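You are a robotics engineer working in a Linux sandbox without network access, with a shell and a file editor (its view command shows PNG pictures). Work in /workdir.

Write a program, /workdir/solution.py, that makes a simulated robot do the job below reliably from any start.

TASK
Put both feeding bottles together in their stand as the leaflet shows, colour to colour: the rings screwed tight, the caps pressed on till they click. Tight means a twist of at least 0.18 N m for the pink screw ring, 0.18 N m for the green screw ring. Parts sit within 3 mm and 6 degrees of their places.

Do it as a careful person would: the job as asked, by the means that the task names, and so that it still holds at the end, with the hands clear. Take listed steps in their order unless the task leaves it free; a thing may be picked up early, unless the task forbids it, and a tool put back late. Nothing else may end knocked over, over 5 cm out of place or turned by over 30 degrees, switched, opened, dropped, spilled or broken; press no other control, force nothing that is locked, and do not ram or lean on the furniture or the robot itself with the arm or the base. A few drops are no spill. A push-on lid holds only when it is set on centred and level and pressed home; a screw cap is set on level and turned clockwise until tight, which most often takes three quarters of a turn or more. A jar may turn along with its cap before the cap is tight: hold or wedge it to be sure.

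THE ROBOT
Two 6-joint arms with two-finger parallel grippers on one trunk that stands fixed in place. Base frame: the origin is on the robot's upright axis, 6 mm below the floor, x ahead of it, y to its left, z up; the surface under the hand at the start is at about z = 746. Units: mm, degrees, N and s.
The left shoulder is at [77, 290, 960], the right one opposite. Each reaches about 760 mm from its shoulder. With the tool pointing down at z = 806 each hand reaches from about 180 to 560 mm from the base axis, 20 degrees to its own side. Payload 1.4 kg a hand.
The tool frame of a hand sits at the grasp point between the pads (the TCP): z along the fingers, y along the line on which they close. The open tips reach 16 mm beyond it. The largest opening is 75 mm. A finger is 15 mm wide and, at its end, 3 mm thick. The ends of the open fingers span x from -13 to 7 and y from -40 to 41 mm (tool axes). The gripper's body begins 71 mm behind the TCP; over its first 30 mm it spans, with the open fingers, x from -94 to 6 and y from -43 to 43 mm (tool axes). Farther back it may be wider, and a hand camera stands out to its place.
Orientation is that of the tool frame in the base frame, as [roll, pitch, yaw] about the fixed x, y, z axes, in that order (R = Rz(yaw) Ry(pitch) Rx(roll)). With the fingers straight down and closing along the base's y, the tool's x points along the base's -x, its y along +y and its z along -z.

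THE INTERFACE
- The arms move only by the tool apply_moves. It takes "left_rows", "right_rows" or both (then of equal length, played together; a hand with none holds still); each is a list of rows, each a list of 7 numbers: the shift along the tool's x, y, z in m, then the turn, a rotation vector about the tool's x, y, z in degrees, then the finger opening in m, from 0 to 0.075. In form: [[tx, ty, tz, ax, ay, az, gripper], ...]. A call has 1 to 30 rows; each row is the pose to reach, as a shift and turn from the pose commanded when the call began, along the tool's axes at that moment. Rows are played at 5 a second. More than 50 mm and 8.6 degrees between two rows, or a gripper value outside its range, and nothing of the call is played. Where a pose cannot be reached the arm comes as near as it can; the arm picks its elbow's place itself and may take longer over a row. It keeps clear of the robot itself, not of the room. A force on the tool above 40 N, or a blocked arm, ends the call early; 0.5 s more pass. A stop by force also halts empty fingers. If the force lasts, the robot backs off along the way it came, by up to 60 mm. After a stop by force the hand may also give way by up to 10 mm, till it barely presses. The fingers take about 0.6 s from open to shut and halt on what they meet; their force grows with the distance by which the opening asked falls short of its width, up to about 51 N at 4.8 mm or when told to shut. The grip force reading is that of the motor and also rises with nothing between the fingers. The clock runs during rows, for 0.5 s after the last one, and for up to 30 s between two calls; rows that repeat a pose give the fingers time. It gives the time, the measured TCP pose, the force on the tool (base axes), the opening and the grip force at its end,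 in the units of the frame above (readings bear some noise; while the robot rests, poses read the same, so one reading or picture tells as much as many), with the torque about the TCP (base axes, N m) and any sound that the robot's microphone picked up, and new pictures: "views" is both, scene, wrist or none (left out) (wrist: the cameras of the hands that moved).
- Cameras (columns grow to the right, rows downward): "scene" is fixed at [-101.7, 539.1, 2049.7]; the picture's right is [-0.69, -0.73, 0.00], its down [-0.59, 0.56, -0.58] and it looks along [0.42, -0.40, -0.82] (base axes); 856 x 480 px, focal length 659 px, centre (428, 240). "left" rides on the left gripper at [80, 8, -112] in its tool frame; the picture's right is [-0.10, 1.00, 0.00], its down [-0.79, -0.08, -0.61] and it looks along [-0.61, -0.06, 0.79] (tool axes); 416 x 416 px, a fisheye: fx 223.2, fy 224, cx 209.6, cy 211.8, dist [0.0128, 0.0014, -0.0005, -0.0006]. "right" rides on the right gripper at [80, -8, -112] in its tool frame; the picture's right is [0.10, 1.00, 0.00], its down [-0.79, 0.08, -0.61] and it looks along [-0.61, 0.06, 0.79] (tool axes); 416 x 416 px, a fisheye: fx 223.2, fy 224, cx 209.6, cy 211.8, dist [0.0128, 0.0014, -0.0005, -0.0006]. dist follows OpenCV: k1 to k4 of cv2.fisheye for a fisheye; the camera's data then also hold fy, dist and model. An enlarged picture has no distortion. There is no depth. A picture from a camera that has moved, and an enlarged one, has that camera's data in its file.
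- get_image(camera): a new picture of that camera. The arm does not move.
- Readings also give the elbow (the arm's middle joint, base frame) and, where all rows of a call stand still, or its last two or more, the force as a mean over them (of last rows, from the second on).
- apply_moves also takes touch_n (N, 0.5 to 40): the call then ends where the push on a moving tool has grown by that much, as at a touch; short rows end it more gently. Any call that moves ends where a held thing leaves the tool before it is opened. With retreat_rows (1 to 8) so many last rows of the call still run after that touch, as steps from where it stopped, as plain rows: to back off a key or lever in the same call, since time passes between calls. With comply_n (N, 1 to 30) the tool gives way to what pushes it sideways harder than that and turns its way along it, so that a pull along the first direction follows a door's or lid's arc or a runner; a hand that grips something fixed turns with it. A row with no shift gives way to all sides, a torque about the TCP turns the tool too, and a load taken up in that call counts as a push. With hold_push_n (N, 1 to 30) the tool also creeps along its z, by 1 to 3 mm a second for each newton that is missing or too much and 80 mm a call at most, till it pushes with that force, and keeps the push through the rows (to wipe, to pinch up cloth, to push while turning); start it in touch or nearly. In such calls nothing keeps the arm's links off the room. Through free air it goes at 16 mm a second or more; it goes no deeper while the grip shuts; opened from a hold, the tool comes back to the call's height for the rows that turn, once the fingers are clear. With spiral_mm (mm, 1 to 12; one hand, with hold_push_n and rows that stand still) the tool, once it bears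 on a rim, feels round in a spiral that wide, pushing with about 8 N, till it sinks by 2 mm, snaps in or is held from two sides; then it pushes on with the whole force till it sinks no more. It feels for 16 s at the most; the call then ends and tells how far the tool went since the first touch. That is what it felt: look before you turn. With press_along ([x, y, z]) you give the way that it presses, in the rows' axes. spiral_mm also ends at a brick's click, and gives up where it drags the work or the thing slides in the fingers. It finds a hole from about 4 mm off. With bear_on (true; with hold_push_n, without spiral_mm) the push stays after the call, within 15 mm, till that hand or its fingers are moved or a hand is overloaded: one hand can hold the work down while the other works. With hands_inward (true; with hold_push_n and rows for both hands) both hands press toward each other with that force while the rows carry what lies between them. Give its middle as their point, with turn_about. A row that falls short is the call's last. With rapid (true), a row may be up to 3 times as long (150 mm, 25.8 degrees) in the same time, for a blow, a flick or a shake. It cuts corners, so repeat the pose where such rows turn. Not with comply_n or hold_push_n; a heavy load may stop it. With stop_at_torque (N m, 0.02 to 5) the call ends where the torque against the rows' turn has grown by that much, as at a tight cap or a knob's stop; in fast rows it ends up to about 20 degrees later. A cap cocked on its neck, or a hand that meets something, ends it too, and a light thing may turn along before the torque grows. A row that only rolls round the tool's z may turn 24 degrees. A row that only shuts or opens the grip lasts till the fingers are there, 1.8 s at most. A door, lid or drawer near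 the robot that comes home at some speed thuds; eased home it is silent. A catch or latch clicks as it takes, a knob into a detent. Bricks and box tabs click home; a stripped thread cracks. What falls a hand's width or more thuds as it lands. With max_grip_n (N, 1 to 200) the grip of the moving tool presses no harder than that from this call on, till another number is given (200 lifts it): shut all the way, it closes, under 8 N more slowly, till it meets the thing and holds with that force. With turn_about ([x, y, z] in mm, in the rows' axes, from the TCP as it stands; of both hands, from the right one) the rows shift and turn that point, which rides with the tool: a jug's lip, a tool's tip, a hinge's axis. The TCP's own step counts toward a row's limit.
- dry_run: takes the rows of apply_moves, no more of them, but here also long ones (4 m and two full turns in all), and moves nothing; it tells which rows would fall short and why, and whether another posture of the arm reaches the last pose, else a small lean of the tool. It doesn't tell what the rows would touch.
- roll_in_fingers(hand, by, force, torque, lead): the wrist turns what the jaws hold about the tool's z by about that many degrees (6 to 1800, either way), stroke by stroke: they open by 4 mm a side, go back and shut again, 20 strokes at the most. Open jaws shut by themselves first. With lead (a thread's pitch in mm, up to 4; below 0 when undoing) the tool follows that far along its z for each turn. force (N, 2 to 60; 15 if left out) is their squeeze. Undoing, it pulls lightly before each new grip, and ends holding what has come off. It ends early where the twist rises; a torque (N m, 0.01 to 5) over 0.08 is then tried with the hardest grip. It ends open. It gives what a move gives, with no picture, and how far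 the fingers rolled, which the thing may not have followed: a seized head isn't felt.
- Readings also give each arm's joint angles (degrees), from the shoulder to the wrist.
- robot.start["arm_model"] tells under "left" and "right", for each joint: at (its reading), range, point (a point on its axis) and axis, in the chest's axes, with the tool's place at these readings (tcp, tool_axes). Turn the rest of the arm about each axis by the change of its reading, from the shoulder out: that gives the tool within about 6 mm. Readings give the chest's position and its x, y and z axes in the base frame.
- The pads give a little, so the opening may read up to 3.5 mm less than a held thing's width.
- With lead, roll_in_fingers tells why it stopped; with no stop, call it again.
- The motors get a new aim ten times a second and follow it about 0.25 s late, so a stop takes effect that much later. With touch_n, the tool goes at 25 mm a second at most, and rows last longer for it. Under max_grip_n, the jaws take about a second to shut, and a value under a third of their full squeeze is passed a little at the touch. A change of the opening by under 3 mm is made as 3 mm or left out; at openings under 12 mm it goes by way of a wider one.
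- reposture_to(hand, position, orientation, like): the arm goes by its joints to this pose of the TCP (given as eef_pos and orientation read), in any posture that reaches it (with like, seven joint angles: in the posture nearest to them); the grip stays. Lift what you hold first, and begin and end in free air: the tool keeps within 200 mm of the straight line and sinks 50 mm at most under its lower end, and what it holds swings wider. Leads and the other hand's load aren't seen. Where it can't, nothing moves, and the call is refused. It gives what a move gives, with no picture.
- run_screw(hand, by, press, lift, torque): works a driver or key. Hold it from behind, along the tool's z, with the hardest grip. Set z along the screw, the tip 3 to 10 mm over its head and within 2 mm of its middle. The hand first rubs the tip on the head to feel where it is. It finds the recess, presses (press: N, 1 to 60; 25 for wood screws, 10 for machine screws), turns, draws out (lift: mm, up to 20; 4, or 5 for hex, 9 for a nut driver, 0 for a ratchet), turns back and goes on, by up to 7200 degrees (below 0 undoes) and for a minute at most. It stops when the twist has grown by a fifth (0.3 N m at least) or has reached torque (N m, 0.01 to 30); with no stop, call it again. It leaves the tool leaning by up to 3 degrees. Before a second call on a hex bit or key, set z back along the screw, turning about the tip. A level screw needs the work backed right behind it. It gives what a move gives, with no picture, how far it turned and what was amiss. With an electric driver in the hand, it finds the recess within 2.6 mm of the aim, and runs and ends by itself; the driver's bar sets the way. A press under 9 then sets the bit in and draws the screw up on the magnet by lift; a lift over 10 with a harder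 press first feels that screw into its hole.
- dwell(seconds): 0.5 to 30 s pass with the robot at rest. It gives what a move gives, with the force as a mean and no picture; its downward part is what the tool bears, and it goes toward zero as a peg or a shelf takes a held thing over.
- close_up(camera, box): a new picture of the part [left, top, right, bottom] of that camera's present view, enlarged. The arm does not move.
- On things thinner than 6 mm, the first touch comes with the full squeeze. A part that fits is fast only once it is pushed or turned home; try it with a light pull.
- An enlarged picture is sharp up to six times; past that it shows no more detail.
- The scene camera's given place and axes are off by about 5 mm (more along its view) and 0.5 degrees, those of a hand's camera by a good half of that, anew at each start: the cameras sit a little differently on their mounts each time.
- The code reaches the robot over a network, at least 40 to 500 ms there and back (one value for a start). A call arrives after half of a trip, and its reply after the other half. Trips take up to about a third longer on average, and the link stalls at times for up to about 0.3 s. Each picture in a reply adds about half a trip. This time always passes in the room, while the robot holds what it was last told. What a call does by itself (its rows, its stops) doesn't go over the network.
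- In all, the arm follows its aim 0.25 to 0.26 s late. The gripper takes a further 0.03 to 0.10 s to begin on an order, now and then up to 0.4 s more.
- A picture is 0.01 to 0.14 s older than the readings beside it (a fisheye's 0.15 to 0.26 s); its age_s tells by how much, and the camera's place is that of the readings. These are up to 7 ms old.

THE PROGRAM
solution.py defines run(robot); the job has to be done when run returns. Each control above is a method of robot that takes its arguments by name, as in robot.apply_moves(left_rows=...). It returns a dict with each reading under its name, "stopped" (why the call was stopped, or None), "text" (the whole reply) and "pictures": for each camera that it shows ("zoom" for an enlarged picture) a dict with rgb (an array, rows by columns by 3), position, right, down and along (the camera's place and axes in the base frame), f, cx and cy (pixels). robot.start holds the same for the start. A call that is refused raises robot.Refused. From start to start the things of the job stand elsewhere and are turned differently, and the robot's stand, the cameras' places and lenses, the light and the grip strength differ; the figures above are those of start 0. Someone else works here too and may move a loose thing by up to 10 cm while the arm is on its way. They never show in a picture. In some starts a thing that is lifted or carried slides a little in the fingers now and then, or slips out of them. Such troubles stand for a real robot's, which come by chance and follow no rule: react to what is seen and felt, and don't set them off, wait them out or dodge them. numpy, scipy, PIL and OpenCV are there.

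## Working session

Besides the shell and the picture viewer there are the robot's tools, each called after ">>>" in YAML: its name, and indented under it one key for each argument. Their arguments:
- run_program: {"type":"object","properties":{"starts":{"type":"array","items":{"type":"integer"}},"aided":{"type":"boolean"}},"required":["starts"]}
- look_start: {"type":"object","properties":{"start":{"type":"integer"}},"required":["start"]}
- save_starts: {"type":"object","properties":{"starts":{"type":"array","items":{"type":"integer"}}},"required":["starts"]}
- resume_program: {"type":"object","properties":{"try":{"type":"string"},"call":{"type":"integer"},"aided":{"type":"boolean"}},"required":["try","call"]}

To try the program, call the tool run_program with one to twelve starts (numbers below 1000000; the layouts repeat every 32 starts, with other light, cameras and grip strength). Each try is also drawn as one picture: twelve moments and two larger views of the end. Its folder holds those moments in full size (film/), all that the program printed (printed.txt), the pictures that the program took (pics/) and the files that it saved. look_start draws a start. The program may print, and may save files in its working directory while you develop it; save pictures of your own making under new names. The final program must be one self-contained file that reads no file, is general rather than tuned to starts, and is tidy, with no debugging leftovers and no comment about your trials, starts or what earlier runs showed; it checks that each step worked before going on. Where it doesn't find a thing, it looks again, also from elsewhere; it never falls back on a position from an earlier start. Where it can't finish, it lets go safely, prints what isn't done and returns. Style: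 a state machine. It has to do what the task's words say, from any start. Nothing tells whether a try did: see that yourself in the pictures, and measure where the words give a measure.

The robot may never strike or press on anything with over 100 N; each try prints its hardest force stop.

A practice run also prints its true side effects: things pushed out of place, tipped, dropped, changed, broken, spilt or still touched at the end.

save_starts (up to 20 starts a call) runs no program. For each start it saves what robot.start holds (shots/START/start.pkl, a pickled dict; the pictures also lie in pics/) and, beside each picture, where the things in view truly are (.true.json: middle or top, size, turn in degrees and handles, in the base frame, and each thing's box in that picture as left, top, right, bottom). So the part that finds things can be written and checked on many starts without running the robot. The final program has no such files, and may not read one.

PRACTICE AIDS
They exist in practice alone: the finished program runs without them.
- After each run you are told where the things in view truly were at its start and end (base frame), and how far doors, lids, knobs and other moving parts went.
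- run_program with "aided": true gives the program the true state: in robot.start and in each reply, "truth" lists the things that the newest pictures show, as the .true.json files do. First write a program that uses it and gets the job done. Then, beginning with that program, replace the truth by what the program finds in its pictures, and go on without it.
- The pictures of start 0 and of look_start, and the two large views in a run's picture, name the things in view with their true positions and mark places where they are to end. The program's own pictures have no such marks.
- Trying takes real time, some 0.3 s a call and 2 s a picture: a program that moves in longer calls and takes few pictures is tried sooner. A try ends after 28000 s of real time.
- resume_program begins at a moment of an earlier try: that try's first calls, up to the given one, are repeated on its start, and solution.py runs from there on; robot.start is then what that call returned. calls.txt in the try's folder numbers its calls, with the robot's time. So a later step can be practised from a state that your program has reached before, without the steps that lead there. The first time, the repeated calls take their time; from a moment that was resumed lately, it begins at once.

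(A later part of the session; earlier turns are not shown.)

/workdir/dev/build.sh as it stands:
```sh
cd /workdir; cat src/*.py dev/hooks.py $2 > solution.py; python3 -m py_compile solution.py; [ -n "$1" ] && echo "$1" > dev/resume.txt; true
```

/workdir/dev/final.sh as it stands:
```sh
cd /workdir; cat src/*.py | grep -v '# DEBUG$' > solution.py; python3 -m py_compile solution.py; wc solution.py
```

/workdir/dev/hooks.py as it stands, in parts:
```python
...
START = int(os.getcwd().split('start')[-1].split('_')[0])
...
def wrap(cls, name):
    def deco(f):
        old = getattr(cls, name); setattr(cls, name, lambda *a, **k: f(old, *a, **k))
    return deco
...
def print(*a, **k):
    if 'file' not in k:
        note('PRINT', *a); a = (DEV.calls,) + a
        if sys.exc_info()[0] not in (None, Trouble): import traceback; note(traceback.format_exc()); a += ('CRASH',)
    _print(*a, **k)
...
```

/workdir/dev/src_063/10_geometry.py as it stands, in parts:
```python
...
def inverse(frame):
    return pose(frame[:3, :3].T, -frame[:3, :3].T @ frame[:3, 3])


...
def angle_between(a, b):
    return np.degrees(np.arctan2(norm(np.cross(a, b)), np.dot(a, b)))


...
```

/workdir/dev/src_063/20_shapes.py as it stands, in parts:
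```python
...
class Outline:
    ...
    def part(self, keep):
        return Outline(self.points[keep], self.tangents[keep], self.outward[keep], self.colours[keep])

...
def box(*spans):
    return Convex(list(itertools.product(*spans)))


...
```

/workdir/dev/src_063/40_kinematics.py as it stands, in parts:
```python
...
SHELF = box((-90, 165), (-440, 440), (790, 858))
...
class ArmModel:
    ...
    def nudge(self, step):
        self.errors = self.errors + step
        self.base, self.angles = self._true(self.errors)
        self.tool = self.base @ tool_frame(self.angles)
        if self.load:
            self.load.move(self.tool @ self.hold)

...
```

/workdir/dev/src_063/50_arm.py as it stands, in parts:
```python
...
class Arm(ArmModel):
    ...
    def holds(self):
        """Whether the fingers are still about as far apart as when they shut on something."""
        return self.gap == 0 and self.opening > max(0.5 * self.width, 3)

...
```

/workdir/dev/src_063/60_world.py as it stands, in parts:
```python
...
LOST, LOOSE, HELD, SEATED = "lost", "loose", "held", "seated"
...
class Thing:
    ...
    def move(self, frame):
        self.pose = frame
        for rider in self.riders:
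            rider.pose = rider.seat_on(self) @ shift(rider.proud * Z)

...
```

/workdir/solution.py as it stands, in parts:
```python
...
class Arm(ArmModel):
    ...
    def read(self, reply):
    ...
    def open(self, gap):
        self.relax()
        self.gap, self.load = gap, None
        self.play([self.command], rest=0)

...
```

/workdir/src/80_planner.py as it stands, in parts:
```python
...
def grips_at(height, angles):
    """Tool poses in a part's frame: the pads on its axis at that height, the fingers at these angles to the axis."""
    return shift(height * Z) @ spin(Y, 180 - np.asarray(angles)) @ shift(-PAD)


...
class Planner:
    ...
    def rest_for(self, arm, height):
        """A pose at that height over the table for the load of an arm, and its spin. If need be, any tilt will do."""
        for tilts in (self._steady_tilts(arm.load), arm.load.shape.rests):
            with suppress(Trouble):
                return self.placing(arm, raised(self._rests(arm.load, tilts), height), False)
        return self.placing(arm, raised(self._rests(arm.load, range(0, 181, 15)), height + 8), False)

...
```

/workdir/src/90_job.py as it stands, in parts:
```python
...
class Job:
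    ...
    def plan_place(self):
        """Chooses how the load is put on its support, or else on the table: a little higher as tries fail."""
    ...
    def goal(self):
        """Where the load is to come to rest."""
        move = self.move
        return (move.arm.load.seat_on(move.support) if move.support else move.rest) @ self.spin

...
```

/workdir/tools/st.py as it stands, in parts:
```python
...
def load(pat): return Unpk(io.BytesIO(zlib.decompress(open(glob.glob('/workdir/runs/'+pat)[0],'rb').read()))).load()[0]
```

>>> run_program:
  starts: [48,402,403,404,405,408]
  aided: true

```text
start 48: the program ran to its end; ended at 1279 s after 754 calls; force stops 0; side effects: none; picture: runs/065_start48/film.png
truly, at the start (base frame, mm): beech bottle stand middle [450.0, -28.0, 753.0], turned -134.0 degrees; pink feeding bottle middle [485.0, -319.0, 798.0], turned 43.0 degrees; blue vent tube middle [497.0, 361.0, 747.0], turned -16.0 degrees; amber teat middle [570.0, -415.0, 755.0], turned -15.0 degrees; green feeding bottle middle [506.0, 174.0, 798.0], turned -179.0 degrees; blue vent tube middle [639.0, -143.0, 747.0], turned -80.0 degrees; amber teat middle [476.0, 245.0, 755.0], turned 81.0 degrees; pink screw ring middle [691.0, 144.0, 746.0], turned -176.0 degrees; pink teat cap middle [366.0, -334.0, 760.0], turned -162.0 degrees; green screw ring middle [363.0, -213.0, 746.0], turned -50.0 degrees; green teat cap middle [600.0, -268.0, 760.0], turned -146.0 degrees
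truly, at the end (base frame, mm): beech bottle stand middle [450.0, -28.0, 753.0], turned -134.0 degrees; pink feeding bottle middle [485.0, 10.0, 806.0], turned -34.0 degrees; blue vent tube middle [485.0, 10.0, 827.0], turned -57.0 degrees; amber teat middle [570.0, -415.0, 755.0], turned -15.0 degrees; green feeding bottle middle [413.0, -65.0, 806.0], turned 116.0 degrees; blue vent tube middle [413.0, -66.0, 827.0], turned 120.0 degrees; amber teat middle [414.0, -66.0, 895.0], turned 154.0 degrees; pink screw ring middle [691.0, 144.0, 746.0], turned -176.0 degrees; pink teat cap middle [366.0, -334.0, 760.0], turned -162.0 degrees; green screw ring middle [363.0, -213.0, 746.0], turned -50.0 degrees; green teat cap middle [600.0, -268.0, 760.0], turned -146.0 degrees; white draining block middle [626.0, 235.0, 753.0], turned -95.0 degrees; leaflet middle [828.0, -63.0, 867.0], turned -94.0 degrees

start 402: the program ran to its end; ended at 1683 s after 823 calls; force stops 0; side effects: none; picture: runs/065_start402/film.png
truly, at the start (base frame, mm): beech bottle stand middle [426.0, -56.0, 753.0], turned 44.0 degrees; pink feeding bottle middle [515.0, -336.0, 798.0], turned 34.0 degrees; blue vent tube middle [280.0, 226.0, 747.0], turned 8.0 degrees; amber teat middle [358.0, -229.0, 755.0], turned 102.0 degrees; green feeding bottle middle [448.0, 103.0, 798.0], turned -92.0 degrees; blue vent tube middle [381.0, 299.0, 747.0], turned 113.0 degrees; amber teat middle [253.0, -16.0, 755.0], turned -31.0 degrees; pink screw ring middle [417.0, 185.0, 747.0], turned 37.0 degrees; pink teat cap middle [389.0, -348.0, 760.0], turned -106.0 degrees; green screw ring middle [410.0, -429.0, 747.0], turned 147.0 degrees; green teat cap middle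 [541.0, -220.0, 760.0], turned 85.0 degrees; white draining block middle [506.0, 230.0, 753.0], turned -89.0 degrees; leaflet middle [690.0, 52.0, 868.0], turned -101.0 degrees
truly, at the end (base frame, mm): beech bottle stand middle [426.0, -56.0, 753.0], turned 44.0 degrees; pink feeding bottle middle [388.0, -92.0, 806.0], turned 68.0 degrees; blue vent tube middle [463.0, -21.0, 827.0], turned 24.0 degrees; amber teat middle [463.0, -21.0, 895.0], turned -159.0 degrees; green feeding bottle middle [463.0, -20.0, 806.0], turned -87.0 degrees; blue vent tube middle [388.0, -91.0, 827.0], turned 68.0 degrees; amber teat middle [402.0, 58.0, 746.0], turned -142.0 degrees; pink screw ring middle [417.0, 185.0, 747.0], turned 37.0 degrees; pink teat cap middle [389.0, -348.0, 760.0], turned -106.0 degrees; green screw ring middle [410.0, -429.0, 747.0], turned 147.0 degrees; green teat cap middle [541.0, -220.0, 760.0], turned 85.0 degrees; leaflet middle [690.0, 52.0, 868.0], turned -101.0 degrees; white draining block middle [506.0, 230.0, 753.0], turned -89.0 degrees
93 lift: stopped in row 6 (left hand): the held thing left the tool; the commanded pose is now the measured one
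638 lift: stopped in row 8 (right hand): the held thing left the tool; the commanded pose is now the measured one

start 403: the program ran to its end; ended at 1303 s after 822 calls; force stops 0; side effects: none; picture: runs/065_start403/film.png
truly, at the start (base frame, mm): beech bottle stand middle [548.0, -111.0, 761.0], turned 114.0 degrees; pink feeding bottle middle [629.0, 123.0, 806.0], turned -160.0 degrees; blue vent tube middle [639.0, 332.0, 756.0], turned -99.0 degrees; amber teat middle [519.0, -319.0, 763.0], turned 129.0 degrees; green feeding bottle middle [439.0, 39.0, 806.0], turned 8.0 degrees; blue vent tube middle [427.0, 196.0, 756.0], turned 177.0 degrees; amber teat middle [343.0, 148.0, 763.0], turned 96.0 degrees; pink screw ring middle [406.0, 333.0, 755.0], turned 121.0 degrees; pink teat cap middle [532.0, -426.0, 768.0], turned 72.0 degrees; green screw ring middle [407.0, -326.0, 755.0], turned -179.0 degrees; green teat cap middle [664.0, -326.0, 768.0], turned -120.0 degrees; white draining block middle [510.0, 309.0, 761.0], turned -82.0 degrees
truly, at the end (base frame, mm): beech bottle stand middle [548.0, -111.0, 761.0], turned 114.0 degrees; pink feeding bottle middle [570.0, -158.0, 814.0], turned -145.0 degrees; blue vent tube middle [569.0, -157.0, 835.0], turned 141.0 degrees; amber teat middle [467.0, -299.0, 763.0], turned 130.0 degrees; green feeding bottle middle [528.0, -63.0, 814.0], turned -10.0 degrees; blue vent tube middle [527.0, -63.0, 835.0], turned 81.0 degrees; amber teat middle [528.0, -63.0, 903.0], turned 69.0 degrees; pink screw ring middle [406.0, 333.0, 755.0], turned 121.0 degrees; pink teat cap middle [532.0, -426.0, 768.0], turned 72.0 degrees; green screw ring middle [407.0, -326.0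, 755.0], turned -179.0 degrees; green teat cap middle [664.0, -326.0, 768.0], turned -120.0 degrees; leaflet middle [811.0, 50.0, 876.0], turned -81.0 degrees; white draining block middle [510.0, 309.0, 761.0], turned -82.0 degrees
125 carry: there is no free way for the left arm
331 lift: stopped in row 8 (right hand): the held thing left the tool; the commanded pose is now the measured one
456 carry: stopped in row 2 (right hand): the held thing left the tool; the commanded pose is now the measured one
473 pick: stopped in row 2 (right hand): the held thing left the tool; the commanded pose is now the measured one
715 pick: the fingers shut to 29.7 mm on the amber teat
817 carry: stopped in row 3 (right hand): the held thing left the tool; the commanded pose is now the measured one

start 404: the program ran to its end; ended at 1330 s after 769 calls; force stops 0; side effects: none; picture: runs/065_start404/film.png
truly, at the start (base frame, mm): beech bottle stand middle [433.0, -161.0, 758.0], turned -15.0 degrees; pink feeding bottle middle [513.0, -490.0, 803.0], turned -156.0 degrees; blue vent tube middle [523.0, 5.0, 752.0], turned 53.0 degrees; amber teat middle [631.0, -194.0, 760.0], turned 13.0 degrees; green feeding bottle middle [449.0, 222.0, 803.0], turned 125.0 degrees; blue vent tube middle [692.0, 267.0, 752.0], turned 57.0 degrees; amber teat middle [403.0, 147.0, 760.0], turned -4.0 degrees; pink screw ring middle [489.0, 93.0, 752.0], turned 43.0 degrees; pink teat cap middle [548.0, -306.0, 765.0], turned -144.0 degrees; green screw ring middle [353.0, -290.0, 752.0], turned -147.0 degrees; green teat cap middle [611.0, -107.0, 765.0], turned -75.0 degrees
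truly, at the end (base frame, mm): beech bottle stand middle [433.0, -161.0, 758.0], turned -15.0 degrees; pink feeding bottle middle [383.0, -147.0, 811.0], turned -173.0 degrees; blue vent tube middle [382.0, -148.0, 832.0], turned 29.0 degrees; amber teat middle [631.0, -194.0, 760.0], turned 13.0 degrees; green feeding bottle middle [484.0, -173.0, 811.0], turned 152.0 degrees; blue vent tube middle [483.0, -173.0, 832.0], turned 16.0 degrees; amber teat middle [483.0, -173.0, 900.0], turned 101.0 degrees; pink screw ring middle [489.0, 93.0, 752.0], turned 43.0 degrees; pink teat cap middle [548.0, -306.0, 765.0], turned -144.0 degrees; green screw ring middle [353.0, -290.0, 752.0], turned -147.0 degrees; green teat cap middle [611.0, -107.0, 765.0], turned -75.0 degrees; leaflet middle [835.0, -138.0, 873.0], turned -93.0 degrees; white draining block middle [593.0, 201.0, 758.0], turned -93.0 degrees
525 lower: the amber teat has tipped in the fingers
579 lift: stopped in row 8 (right hand): the held thing left the tool; the commanded pose is now the measured one

start 405: the program ran to its end; ended at 1572 s after 768 calls; force stops 0; side effects: none; picture: runs/065_start405/film.png
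truly, at the start (base frame, mm): beech bottle stand middle [413.0, -73.0, 768.0], turned -81.0 degrees; pink feeding bottle middle [322.0, -228.0, 813.0], turned -79.0 degrees; blue vent tube middle [549.0, 271.0, 762.0], turned 53.0 degrees; amber teat middle [223.0, -76.0, 770.0], turned -90.0 degrees; green feeding bottle middle [539.0, -147.0, 813.0], turned 23.0 degrees; blue vent tube middle [436.0, 135.0, 762.0], turned 16.0 degrees; amber teat middle [393.0, 399.0, 770.0], turned 153.0 degrees; pink screw ring middle [310.0, 136.0, 761.0], turned 134.0 degrees; pink teat cap middle [542.0, -236.0, 775.0], turned -72.0 degrees; green screw ring middle [279.0, -35.0, 761.0], turned 105.0 degrees; green teat cap middle [638.0, -292.0, 775.0], turned -84.0 degrees; white draining block middle [392.0, 243.0, 768.0], turned -75.0 degrees; leaflet middle [704.0, -1.0, 882.0], turned -79.0 degrees
truly, at the end (base frame, mm): beech bottle stand middle [413.0, -73.0, 768.0], turned -81.0 degrees; pink feeding bottle middle [403.0, -22.0, 821.0], turned -30.0 degrees; blue vent tube middle [404.0, -22.0, 842.0], turned 68.0 degrees; amber teat middle [223.0, -76.0, 770.0], turned -90.0 degrees; green feeding bottle middle [421.0, -124.0, 821.0], turned 73.0 degrees; blue vent tube middle [421.0, -123.0, 842.0], turned -178.0 degrees; amber teat middle [404.0, -22.0, 910.0], turned -126.0 degrees; pink screw ring middle [310.0, 136.0, 761.0], turned 134.0 degrees; pink teat cap middle [542.0, -236.0, 775.0], turned -72.0 degrees; green screw ring middle [279.0, -35.0, 761.0], turned 105.0 degrees; green teat cap middle [638.0, -292.0, 775.0], turned -84.0 degrees; leaflet middle [704.0, -1.0, 882.0], turned -79.0 degrees; white draining block middle [392.0, 243.0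, 768.0], turned -75.0 degrees; clear dome cover middle [201.0, 834.0, 799.0], turned -75.0 degrees

start 408: the program ran to its end; ended at 1422 s after 781 calls; force stops 0; side effects: none; picture: runs/065_start408/film.png
truly, at the start (base frame, mm): beech bottle stand middle [461.0, -201.0, 750.0], turned -22.0 degrees; pink feeding bottle middle [430.0, -428.0, 795.0], turned 112.0 degrees; blue vent tube middle [463.0, 27.0, 744.0], turned -69.0 degrees; amber teat middle [297.0, -224.0, 752.0], turned -90.0 degrees; green feeding bottle middle [376.0, -72.0, 795.0], turned 71.0 degrees; blue vent tube middle [560.0, -33.0, 744.0], turned -37.0 degrees; amber teat middle [503.0, 304.0, 752.0], turned 131.0 degrees; pink screw ring middle [727.0, 202.0, 744.0], turned 168.0 degrees; pink teat cap middle [657.0, -482.0, 757.0], turned -36.0 degrees; green screw ring middle [521.0, -334.0, 744.0], turned 46.0 degrees; green teat cap middle [283.0, -379.0, 757.0], turned -71.0 degrees; white draining block middle [617.0, 203.0, 750.0], turned -101.0 degrees
truly, at the end (base frame, mm): beech bottle stand middle [460.0, -201.0, 750.0], turned -23.0 degrees; pink feeding bottle middle [412.0, -182.0, 803.0], turned 159.0 degrees; blue vent tube middle [411.0, -181.0, 824.0], turned 2.0 degrees; amber teat middle [458.0, -316.0, 743.0], turned 175.0 degrees; green feeding bottle middle [508.0, -221.0, 803.0], turned 21.0 degrees; blue vent tube middle [508.0, -222.0, 824.0], turned -161.0 degrees; amber teat middle [508.0, -221.0, 892.0], turned -57.0 degrees; pink screw ring middle [727.0, 202.0, 744.0], turned 168.0 degrees; pink teat cap middle [657.0, -482.0, 757.0], turned -36.0 degrees; green screw ring middle [521.0, -334.0, 744.0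], turned 46.0 degrees; green teat cap middle [283.0, -379.0, 757.0], turned -71.0 degrees; leaflet middle [805.0, -202.0, 865.0], turned -102.0 degrees
114 lift: stopped in row 8 (right hand): the held thing left the tool; the commanded pose is now the measured one
234 carry: stopped in row 14 (right hand): the held thing left the tool; the commanded pose is now the measured one
```

```bash
cd /workdir; for r in 058 065; do echo $r; grep -h TEAT runs/$r*/log.txt | awk '{print "probe",$4,$NF}' | sort | uniq -c; done; grep -h TEAT runs/065*/log.txt | grep -v RELEASE | cut -c1-200 | head -40; grep -n -B12 "no free way" runs/065_start403/log.txt | cut -c1-170
```

```text
058
065
     11 probe 0 State.ALIGN
     80 probe 0 State.RELEASE
      1 probe 0 fingers
     11 probe 1 State.RELEASE
306 TEAT True 0 from [-0.1  0.1 13.5] [-1.  -1.7 13. ] 1 felt [-1.4 -1.5  7.9] seen [-1.4 -1.6  7.9] 1 true [-1.6 -2.6  8. ] 0 25.9 State.ALIGN
361 TEAT False 0 from [ 0.4  0.  13.5] [ 0.5  0.9 14. ] 0 felt [-1.8  0.   7.9] seen [-1.8  0.   7.9] 2 true [0.1 2.2 8. ] 1 21.3 State.ALIGN
306 TEAT False 0 from [ 0.4  0.  13.7] [ 0.4  0.9 13. ] 0 felt [-4.1 -0.4  8.3] seen [-4.1 -0.4  8.3] 0 true [-4.1  0.5  7. ] 1 20.7 State.ALIGN
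378 TEAT False 0 from [ 0.1 -0.2 12.8] [-1.9  0.7 13. ] 0 felt [-2.7 -0.6  8.1] seen [-2.7 -0.6  8.1] 1 true [-3.2  0.1  7. ] 2 21.3 State.ALIGN
518 TEAT False 0 from [ 0.4 -0.  12.1] [-1.3 -0.6 12. ] 0 felt [-4.5 -0.9  8.4] seen [-4.5 -0.9  8.4] 0 true [-5.2 -2.3  7. ] 0 21.3 State.ALIGN
738 TEAT False 0 from [ 0.8 -0.6 14.1] [-0.4 -2.  14. ] 1 felt [-1.6 -1.2  8.7] seen [-1.6 -1.1  8.7] 0 true [-1.4 -1.8  7. ] 1 20.4 State.ALIGN
195 TEAT False 0 from [ 0.1  0.  13.4] [-1.3 -0.6 13. ] 0 felt [-2.6  0.4  7.5] seen [-2.6  0.4  7.5] 1 true [-4.1  0.6  8. ] 2 20.8 State.ALIGN
395 TEAT False 0 from [ 0.4  0.4 13.6] [-0.9  0.4 13. ] 1 felt [-1.8 -0.1  7.8] seen [-1.8 -0.1  7.8] 2 true [-3.2  0.2  8. ] 2 20.5 State.ALIGN
525 TEAT False 0 from [-0.  -0.5 13. ] [-1.7 -1.5 13. ] 0 felt [ 0.6 -0.5  4.8] seen [ 1.9 -0.2  5.3] 15 true [-4.8 -1.3  5. ] 16 25.9 the amber teat has tipped in the fingers
603 TEAT False 0 from [ 0.5  0.2 13. ] [-1.4  1.8 11. ] 0 felt [-2.9  0.   8.7] seen [-2.9 -0.   8.7] 1 true [-2.7  1.3  8. ] 3 21.2 State.ALIGN
571 TEAT False 0 from [ 0.5 -0.4 13.6] [ 0.  0. 13.] 1 felt [-1.5 -0.   7.4] seen [-1.5 -0.   7.4] 2 true [-2.9  0.7  8. ] 4 21.0 State.ALIGN
237 TEAT False 0 from [ 0.5 -0.9 12.5] [ 0.4 -2.2 12. ] 1 felt [-1.2 -1.1  7.4] seen [-1.2 -1.1  7.4] 1 true [-1.6 -1.2  8. ] 0 22.0 State.ALIGN
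148-116 CHOOSE
149-116 PICK left blue tube to [ 493.5 -174.4  746.9] cost 11 alpha -65 h 101 [  4.  62. -31. -47.  -3. -10.] 
150-118    saw l grey leaflet 0.94 0.80 s0 [816.1  52.7 874.5] err [ 5.1  2.7 -1.5] tilt 0/0
151-118    settle [ 1.4 -0.5  2.2  0.2 -0.3  0.6] -> [ 1.4 -0.5  2.2  0.2 -0.3  0.6] 0
152-119    saw l blue tube 0.95 1.00 s1 [637.9 333.8 755.5] err [-1.1  1.8 -0.5] tilt 82/82
153-120    line [-1.5 -1.1  0.1 -0.1  0.3 -0.1] F [ 0.4 -0.9  3.4] 63.9
154-121    saw l blue tube 0.88 1.00 s1 [638.1 334.  755.4] err [-0.9  2.  -0.6] tilt 82/82
155-123    settle [-1.3 -1.4  2.6 -0.1  0.3 -0.1] -> [ 0.5 -0.5  1.7  0.1 -0.2 -0.3] 2
156-124    shut 35.1
157-124 LIFT
158-125    line [ 0.4  0.5 -0.8 -0.   0.2  0.1] F [-1.1  0.2 -4.7] 35.1
159-125 CARRY
160:125 PRINT carry: there is no free way for the left arm
```

```bash
cd /workdir; cat dev/x_clear.py tools/st.py tools/t21c.py; cat runs/063_start48/printed.txt | cut -c1-110; ls runs/063_start48/st | tail -8; cat tools/planall.sh; sed -n 160,175p runs/065_start403/log.txt | cut -c1-150
```

```text
if START in (1045,): Planner.CLEARING_COST = 3
@wrap(Planner, '_clearing')
def _(old, self, thing, cost):
    m = old(self, thing, cost)
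    if m or cost > 10: note('   CLEARING', thing, round(cost, 1), m and m.thing)
    return m
import sys,glob,zlib,io,pickle;sys.path.insert(0,'/workdir/tools');import lib;S=lib.load();from sol import *
import sol
np.set_printoptions(suppress=True,precision=1,linewidth=200)
class Unpk(pickle.Unpickler):
    def persistent_load(s,p): return None if p[0]=='robot' else getattr(sol,p[1]) if p[0]=='cls' else np.zeros(p[1],np.float32)
def load(pat): return Unpk(io.BytesIO(zlib.decompress(open(glob.glob('/workdir/runs/'+pat)[0],'rb').read()))).load()[0]
import sys; sys.path.insert(0,'/workdir/tools')
from plan0 import *
import sol
np.set_printoptions(precision=0)
for seed in (5,13,6):
    r=np.random.default_rng(seed); w=make(21); dz=r.uniform(-7,13)*(seed>0); w.table.height+=dz
    common=r.normal(0,2,2)*(seed>0)
    for t in w.things: t.move(shift(np.r_[common+r.normal(0,1,2)*(seed>0),dz])@t.pose)
    for a in w.arms: a.nudge(np.r_[r.normal(0,(0.5, 0.6, 0.8, 3.5, 1.8, 2.5)),np.zeros(24)]*(seed>0))
    p=Planner(w); p.note_table()
    t=min((x for x in w.parts if x.kind=='teat'),key=lambda x:x.middle[0]); ring=[x for x in w.parts if x.kind=='ring' and x.colour=='green'][0]
    b=p._bottles_in_place(); w.foreseen=b+[Thing("teat", "amber", raised(x.pose, PARTS["teat"].seat)) for x in b]
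    for edge in (170,167,164):
        sol.SHELF=box((-90, edge), (-440, 440), (790, 858))
        print(seed,t.middle,edge,'now %.0f later %.0f | no ring: now %.0f later %.0f | ring now %.0f later %.0f'%(p._take_cost(t,w.foreseen),p._take_cost(t,w.bottles),p._take_cost(t,[ring]+w.foreseen),p._take_cost(t,[ring]+w.bottles),p._take_cost(ring,w.foreseen),p._take_cost(ring,w.bottles)))
184 lower: the amber teat has tipped in the fingers
229 lower: the amber teat has tipped in the fingers
240 lower: the amber teat has tipped in the fingers
242 carry: the amber teat cannot be put down as it is held
243 carry: the amber teat cannot be put down as it is held
244 carry: the amber teat cannot be put down as it is held
245 carry: the amber teat cannot be put down as it is held
246 carry: the amber teat cannot be put down as it is held
247 carry: the amber teat cannot be put down as it is held
248 carry: the amber teat cannot be put down as it is held
249 carry: the amber teat cannot be put down as it is held
250 carry: the amber teat cannot be put down as it is held
251 carry: the amber teat cannot be put down as it is held
258 Not done: the teat step of the pink bottle, the teat step of the green bottle, the ring step of the pink b
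0248_RECOVER
0249_CARRY
0249_RECOVER
0250_CARRY
0250_RECOVER
0251_CARRY
0251_RECOVER
0252_FINISH
export OMP_NUM_THREADS=1 OPENBLAS_NUM_THREADS=1; cd /workdir; echo "$@" | xargs -n 1 -P 2 python3 tools/plan0.py 2>&1 | sort -n | sed -E 's/ (bo|te|ca|tu|ri)[LR]-?[0-9]+:[1-9]\b//g; s/ \[[0-9]+ -?[0-9]+ \[[^]]*\][^]]*\]//g'
125 PRINT carry: there is no free way for the left arm
125 RECOVER
126 CARRY
128    saw l grey leaflet 0.79 0.60 s0 [816.   52.7 874.5] err [ 5.   2.7 -1.5] tilt 0/0
129    in hand True blue tube 0.75 0.72 2 [-0.3  0.6  0.1 -0.1 -0.2 -0.3] err [-1.6  0.9 -0.3] tilt 82/82
130    settle [-1.3  3.1 -1.4  0.1  0.2  0.6] -> [-1.3  0.9 -1.2 -0.   0.1  0.2] 1
130 SET_DOWN
131    line [-2.4 -0.3 -0.4 -0.   0.1 -0. ] F [ 1.5 -0.5  2.9] 35.1
133    settle [-2.4 -0.3  5.6 -0.   0.1 -0. ] -> [-0.5 -0.3  0.9 -0.1 -0.2 -0.3] 2
133 RELEASE
135    line [ 0.1  0.2 -2.2  0.  -0.  -0. ] F [-0.9 -0.5 -4.5] 64.2
135 CHECK
136    saw l grey leaflet 0.78 0.53 s0 [816.   52.6 874.5] err [ 5.   2.6 -1.5] tilt 0/0
137      cand blue tube 82.3 0.98 0.93 1.00
137      cand blue tube 82.3 0.98 0.93 1.00
137    FOUND blue tube 82.3
```

```bash
cd /workdir; cat > /tmp/t.py <<'E'
import sys,time; sys.path.insert(0,'/workdir/tools')
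from st import *
job=load('063_start48/st/0252_FINISH'); arm=job.move.arm
for i in range(3):
    t=time.time(); job.move.support=None; job.plan_place(); g=job.goal(); print(job.tries, g[:3,3], job.world.table.height, round(angle_between(g[:3,2],Z)), round(time.time()-t,1))
# any hold of any part
rng=np.random.default_rng(0); old=arm.load; old.state=LOOSE
for thing in job.world.parts[::2]:
    res=[]
    for a in range(-180,180,30):
        p=thing.pose; arm.load=thing; arm.hold=inverse(grips_at(thing.part.holds[0],a)); st=thing.state; thing.state=HELD; arm.nudge(0)
        try: f,s=job.planner.rest_for(arm,0); res.append(round(angle_between(f[:3,2],Z)))
        except Trouble: res.append(None)
        thing.state=st; thing.move(p)
    print(thing,res)
E
python3 /tmp/t.py
```

```text
13 [517.2 342.7 767.7] 734.8861096623731 110 0.8
13 [466.3 241.6 767.7] 734.8861096623731 110 0.8
13 [506.2 221.7 767.7] 734.8861096623731 110 0.8
pink bottle [180, 180, 104, 104, 90, 0, 0, 0, 0, 90, 90, 180]
blue tube [165, 165, 104, 104, 82, 82, 15, 0, 82, 82, 82, 165]
amber teat [180, 165, 104, 104, 110, 0, 0, 0, 45, 110, 110, 110]
pink ring [180, 180, 104, 104, 90, 0, 0, 0, 90, 90, 90, 180]
pink cap [180, 180, 104, 104, 90, 0, 0, 0, 90, 101, 101, 101]
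```

```bash
cd /workdir; grep -n "SHELF" src/*.py | cut -c1-140; cat > dev/x_clear.py <<'E'
if START in (1077, 1045): SHELF = box((-90, 172), (-440, 440), (790, 858))
@wrap(Planner, '_clearing')
def _(old, self, thing, cost):
    m = old(self, thing, cost)
    if m or cost > 10: print('   CLEARING', thing, round(cost, 1), m and m.thing)
    return m
E
bash dev/build.sh '' dev/x_clear.py
```

```text
src/40_kinematics.py:14:SHELF = box((-90, 165), (-440, 440), (790, 858))
src/60_world.py:216:        return [(SHELF, np.eye(4))] + [(t.shape, t.pose) for t in self.things + self.foreseen
```

>>> run_program:
  starts: [1077,1045,48]

```text
start 1077: the program ran to its end; ended at 1237 s after 585 calls; force stops 0; side effects: none; picture: runs/066_start1077/film.png
truly, at the start (base frame, mm): beech bottle stand middle [362.0, 121.0, 752.0], turned -81.0 degrees; pink feeding bottle middle [271.0, -34.0, 797.0], turned -79.0 degrees; blue vent tube middle [499.0, 465.0, 746.0], turned 53.0 degrees; amber teat middle [172.0, 118.0, 754.0], turned -90.0 degrees; green feeding bottle middle [489.0, 46.0, 797.0], turned 23.0 degrees; blue vent tube middle [386.0, 328.0, 746.0], turned 16.0 degrees; amber teat middle [343.0, 593.0, 754.0], turned 153.0 degrees; pink screw ring middle [259.0, 330.0, 746.0], turned 134.0 degrees; pink teat cap middle [492.0, -42.0, 759.0], turned -72.0 degrees; green screw ring middle [228.0, 158.0, 746.0], turned 105.0 degrees; green teat cap middle [587.0, -98.0, 759.0], turned -84.0 degrees; white draining block middle [341.0, 436.0, 752.0], turned -75.0 degrees; leaflet middle [654.0, 192.0, 866.0], turned -79.0 degrees
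truly, at the end (base frame, mm): beech bottle stand middle [360.0, 122.0, 752.0], turned -80.0 degrees; pink feeding bottle middle [351.0, 173.0, 805.0], turned 178.0 degrees; blue vent tube middle [369.0, 72.0, 826.0], turned -68.0 degrees; green feeding bottle middle [369.0, 71.0, 805.0], turned -137.0 degrees; blue vent tube middle [351.0, 173.0, 826.0], turned -120.0 degrees; pink screw ring middle [351.0, 173.0, 867.0], turned 84.0 degrees; pink teat cap middle [351.0, 173.0, 897.0], turned -118.0 degrees; green screw ring middle [369.0, 71.0, 867.0], turned 56.0 degrees; green teat cap middle [369.0, 71.0, 897.0], turned -55.0 degrees; white draining block middle [341.0, 437.0, 752.0], turned -75.0 degrees
42    CLEARING amber teat inf green ring
585 Both bottles are put together in their stand.

start 1045: the program ran to its end; ended at 1074 s after 518 calls; force stops 0; side effects: none; picture: runs/066_start1045/film.png
truly, at the start (base frame, mm): beech bottle stand middle [413.0, -73.0, 759.0], turned -81.0 degrees; pink feeding bottle middle [322.0, -228.0, 804.0], turned -79.0 degrees; blue vent tube middle [549.0, 271.0, 753.0], turned 53.0 degrees; amber teat middle [223.0, -76.0, 761.0], turned -90.0 degrees; green feeding bottle middle [539.0, -147.0, 804.0], turned 23.0 degrees; blue vent tube middle [436.0, 135.0, 753.0], turned 16.0 degrees; amber teat middle [393.0, 399.0, 761.0], turned 153.0 degrees; pink screw ring middle [310.0, 136.0, 753.0], turned 134.0 degrees; pink teat cap middle [542.0, -236.0, 766.0], turned -72.0 degrees; green screw ring middle [279.0, -35.0, 753.0], turned 105.0 degrees; green teat cap middle [638.0, -292.0, 766.0], turned -84.0 degrees; white draining block middle [392.0, 243.0, 759.0], turned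 -75.0 degrees; leaflet middle [704.0, -1.0, 874.0], turned -79.0 degrees
truly, at the end (base frame, mm): beech bottle stand middle [412.0, -73.0, 759.0], turned -81.0 degrees; pink feeding bottle middle [404.0, -22.0, 812.0], turned 179.0 degrees; blue vent tube middle [405.0, -22.0, 833.0], turned 132.0 degrees; green feeding bottle middle [420.0, -124.0, 812.0], turned -122.0 degrees; blue vent tube middle [420.0, -124.0, 833.0], turned -16.0 degrees; amber teat middle [405.0, -22.0, 901.0], turned -14.0 degrees; pink screw ring middle [404.0, -22.0, 875.0], turned 153.0 degrees; pink teat cap middle [404.0, -22.0, 904.0], turned -34.0 degrees; green screw ring middle [420.0, -124.0, 875.0], turned 45.0 degrees; green teat cap middle [420.0, -124.0, 904.0], turned -45.0 degrees; white draining block middle [392.0, 243.0, 759.0], turned -75.0 degrees; clear dome cover middle [201.0, 834.0, 790.0], turned -75.0 degrees
518 Both bottles are put together in their stand.

start 48: the program ran to its end; ended at 1177 s after 580 calls; force stops 0; side effects: none; picture: runs/066_start48/film.png
truly, at the start (base frame, mm): beech bottle stand middle [450.0, -28.0, 753.0], turned -134.0 degrees; pink feeding bottle middle [485.0, -319.0, 798.0], turned 43.0 degrees; blue vent tube middle [497.0, 361.0, 747.0], turned -16.0 degrees; amber teat middle [570.0, -415.0, 755.0], turned -15.0 degrees; green feeding bottle middle [506.0, 174.0, 798.0], turned -179.0 degrees; blue vent tube middle [639.0, -143.0, 747.0], turned -80.0 degrees; amber teat middle [476.0, 245.0, 755.0], turned 81.0 degrees; pink screw ring middle [691.0, 144.0, 746.0], turned -176.0 degrees; pink teat cap middle [366.0, -334.0, 760.0], turned -162.0 degrees; green screw ring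 middle [363.0, -213.0, 746.0], turned -50.0 degrees; green teat cap middle [600.0, -268.0, 760.0], turned -146.0 degrees
truly, at the end (base frame, mm): beech bottle stand middle [448.0, -27.0, 753.0], turned -134.0 degrees; pink feeding bottle middle [484.0, 10.0, 806.0], turned -108.0 degrees; blue vent tube middle [485.0, 11.0, 827.0], turned -109.0 degrees; green feeding bottle middle [413.0, -65.0, 806.0], turned 58.0 degrees; blue vent tube middle [413.0, -66.0, 827.0], turned 33.0 degrees; pink screw ring middle [484.0, 10.0, 868.0], turned -78.0 degrees; pink teat cap middle [484.0, 10.0, 898.0], turned -160.0 degrees; green screw ring middle [413.0, -65.0, 868.0], turned 90.0 degrees; green teat cap middle [413.0, -65.0, 898.0], turned -103.0 degrees
580 Both bottles are put together in their stand.
```

```bash
cd /workdir; bash dev/final.sh; awk 'length>120' solution.py | wc -l; grep -n -i "debug\|DEV\.\|open(\|pickle\|TRACES\|start [0-9]\|truth" solution.py; python3 -m pyflakes solution.py 2>&1 | head; cp solution.py dev/final_067.py; cp -r src dev/src_067; python3 - <<'E'
import re
s=open('/workdir/solution.py').read()
for n in set(re.findall(r'def (\w+)',s))|set(re.findall(r'\b([A-Z][A-Z_]{2,})\b',s)):
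    if len(re.findall(r'\b'+n+r'\b',s))<2: print('unused?',n)
E
```

```text
  2469  14267 124554 solution.py
0
950:    def open(self, gap):
2383:        holder.open(WIDE_OPEN)
2405:        arm.open(self.move.thing.part.opening)
2437:                arm.open(WIDE_OPEN)
2460:                arm.open(WIDE_OPEN)
python3.13: No module named pyflakes
unused? INTER_LINEAR
unused? finish
unused? inspect
unused? CHAIN_APPROX_SIMPLE
unused? pick
unused? BORDER_REPLICATE
unused? choose
unused? clamp
unused? drag
unused? __str__
unused? check
unused? align
unused? tighten
unused? press
unused? RETR_EXTERNAL
unused? survey
unused? recover
```

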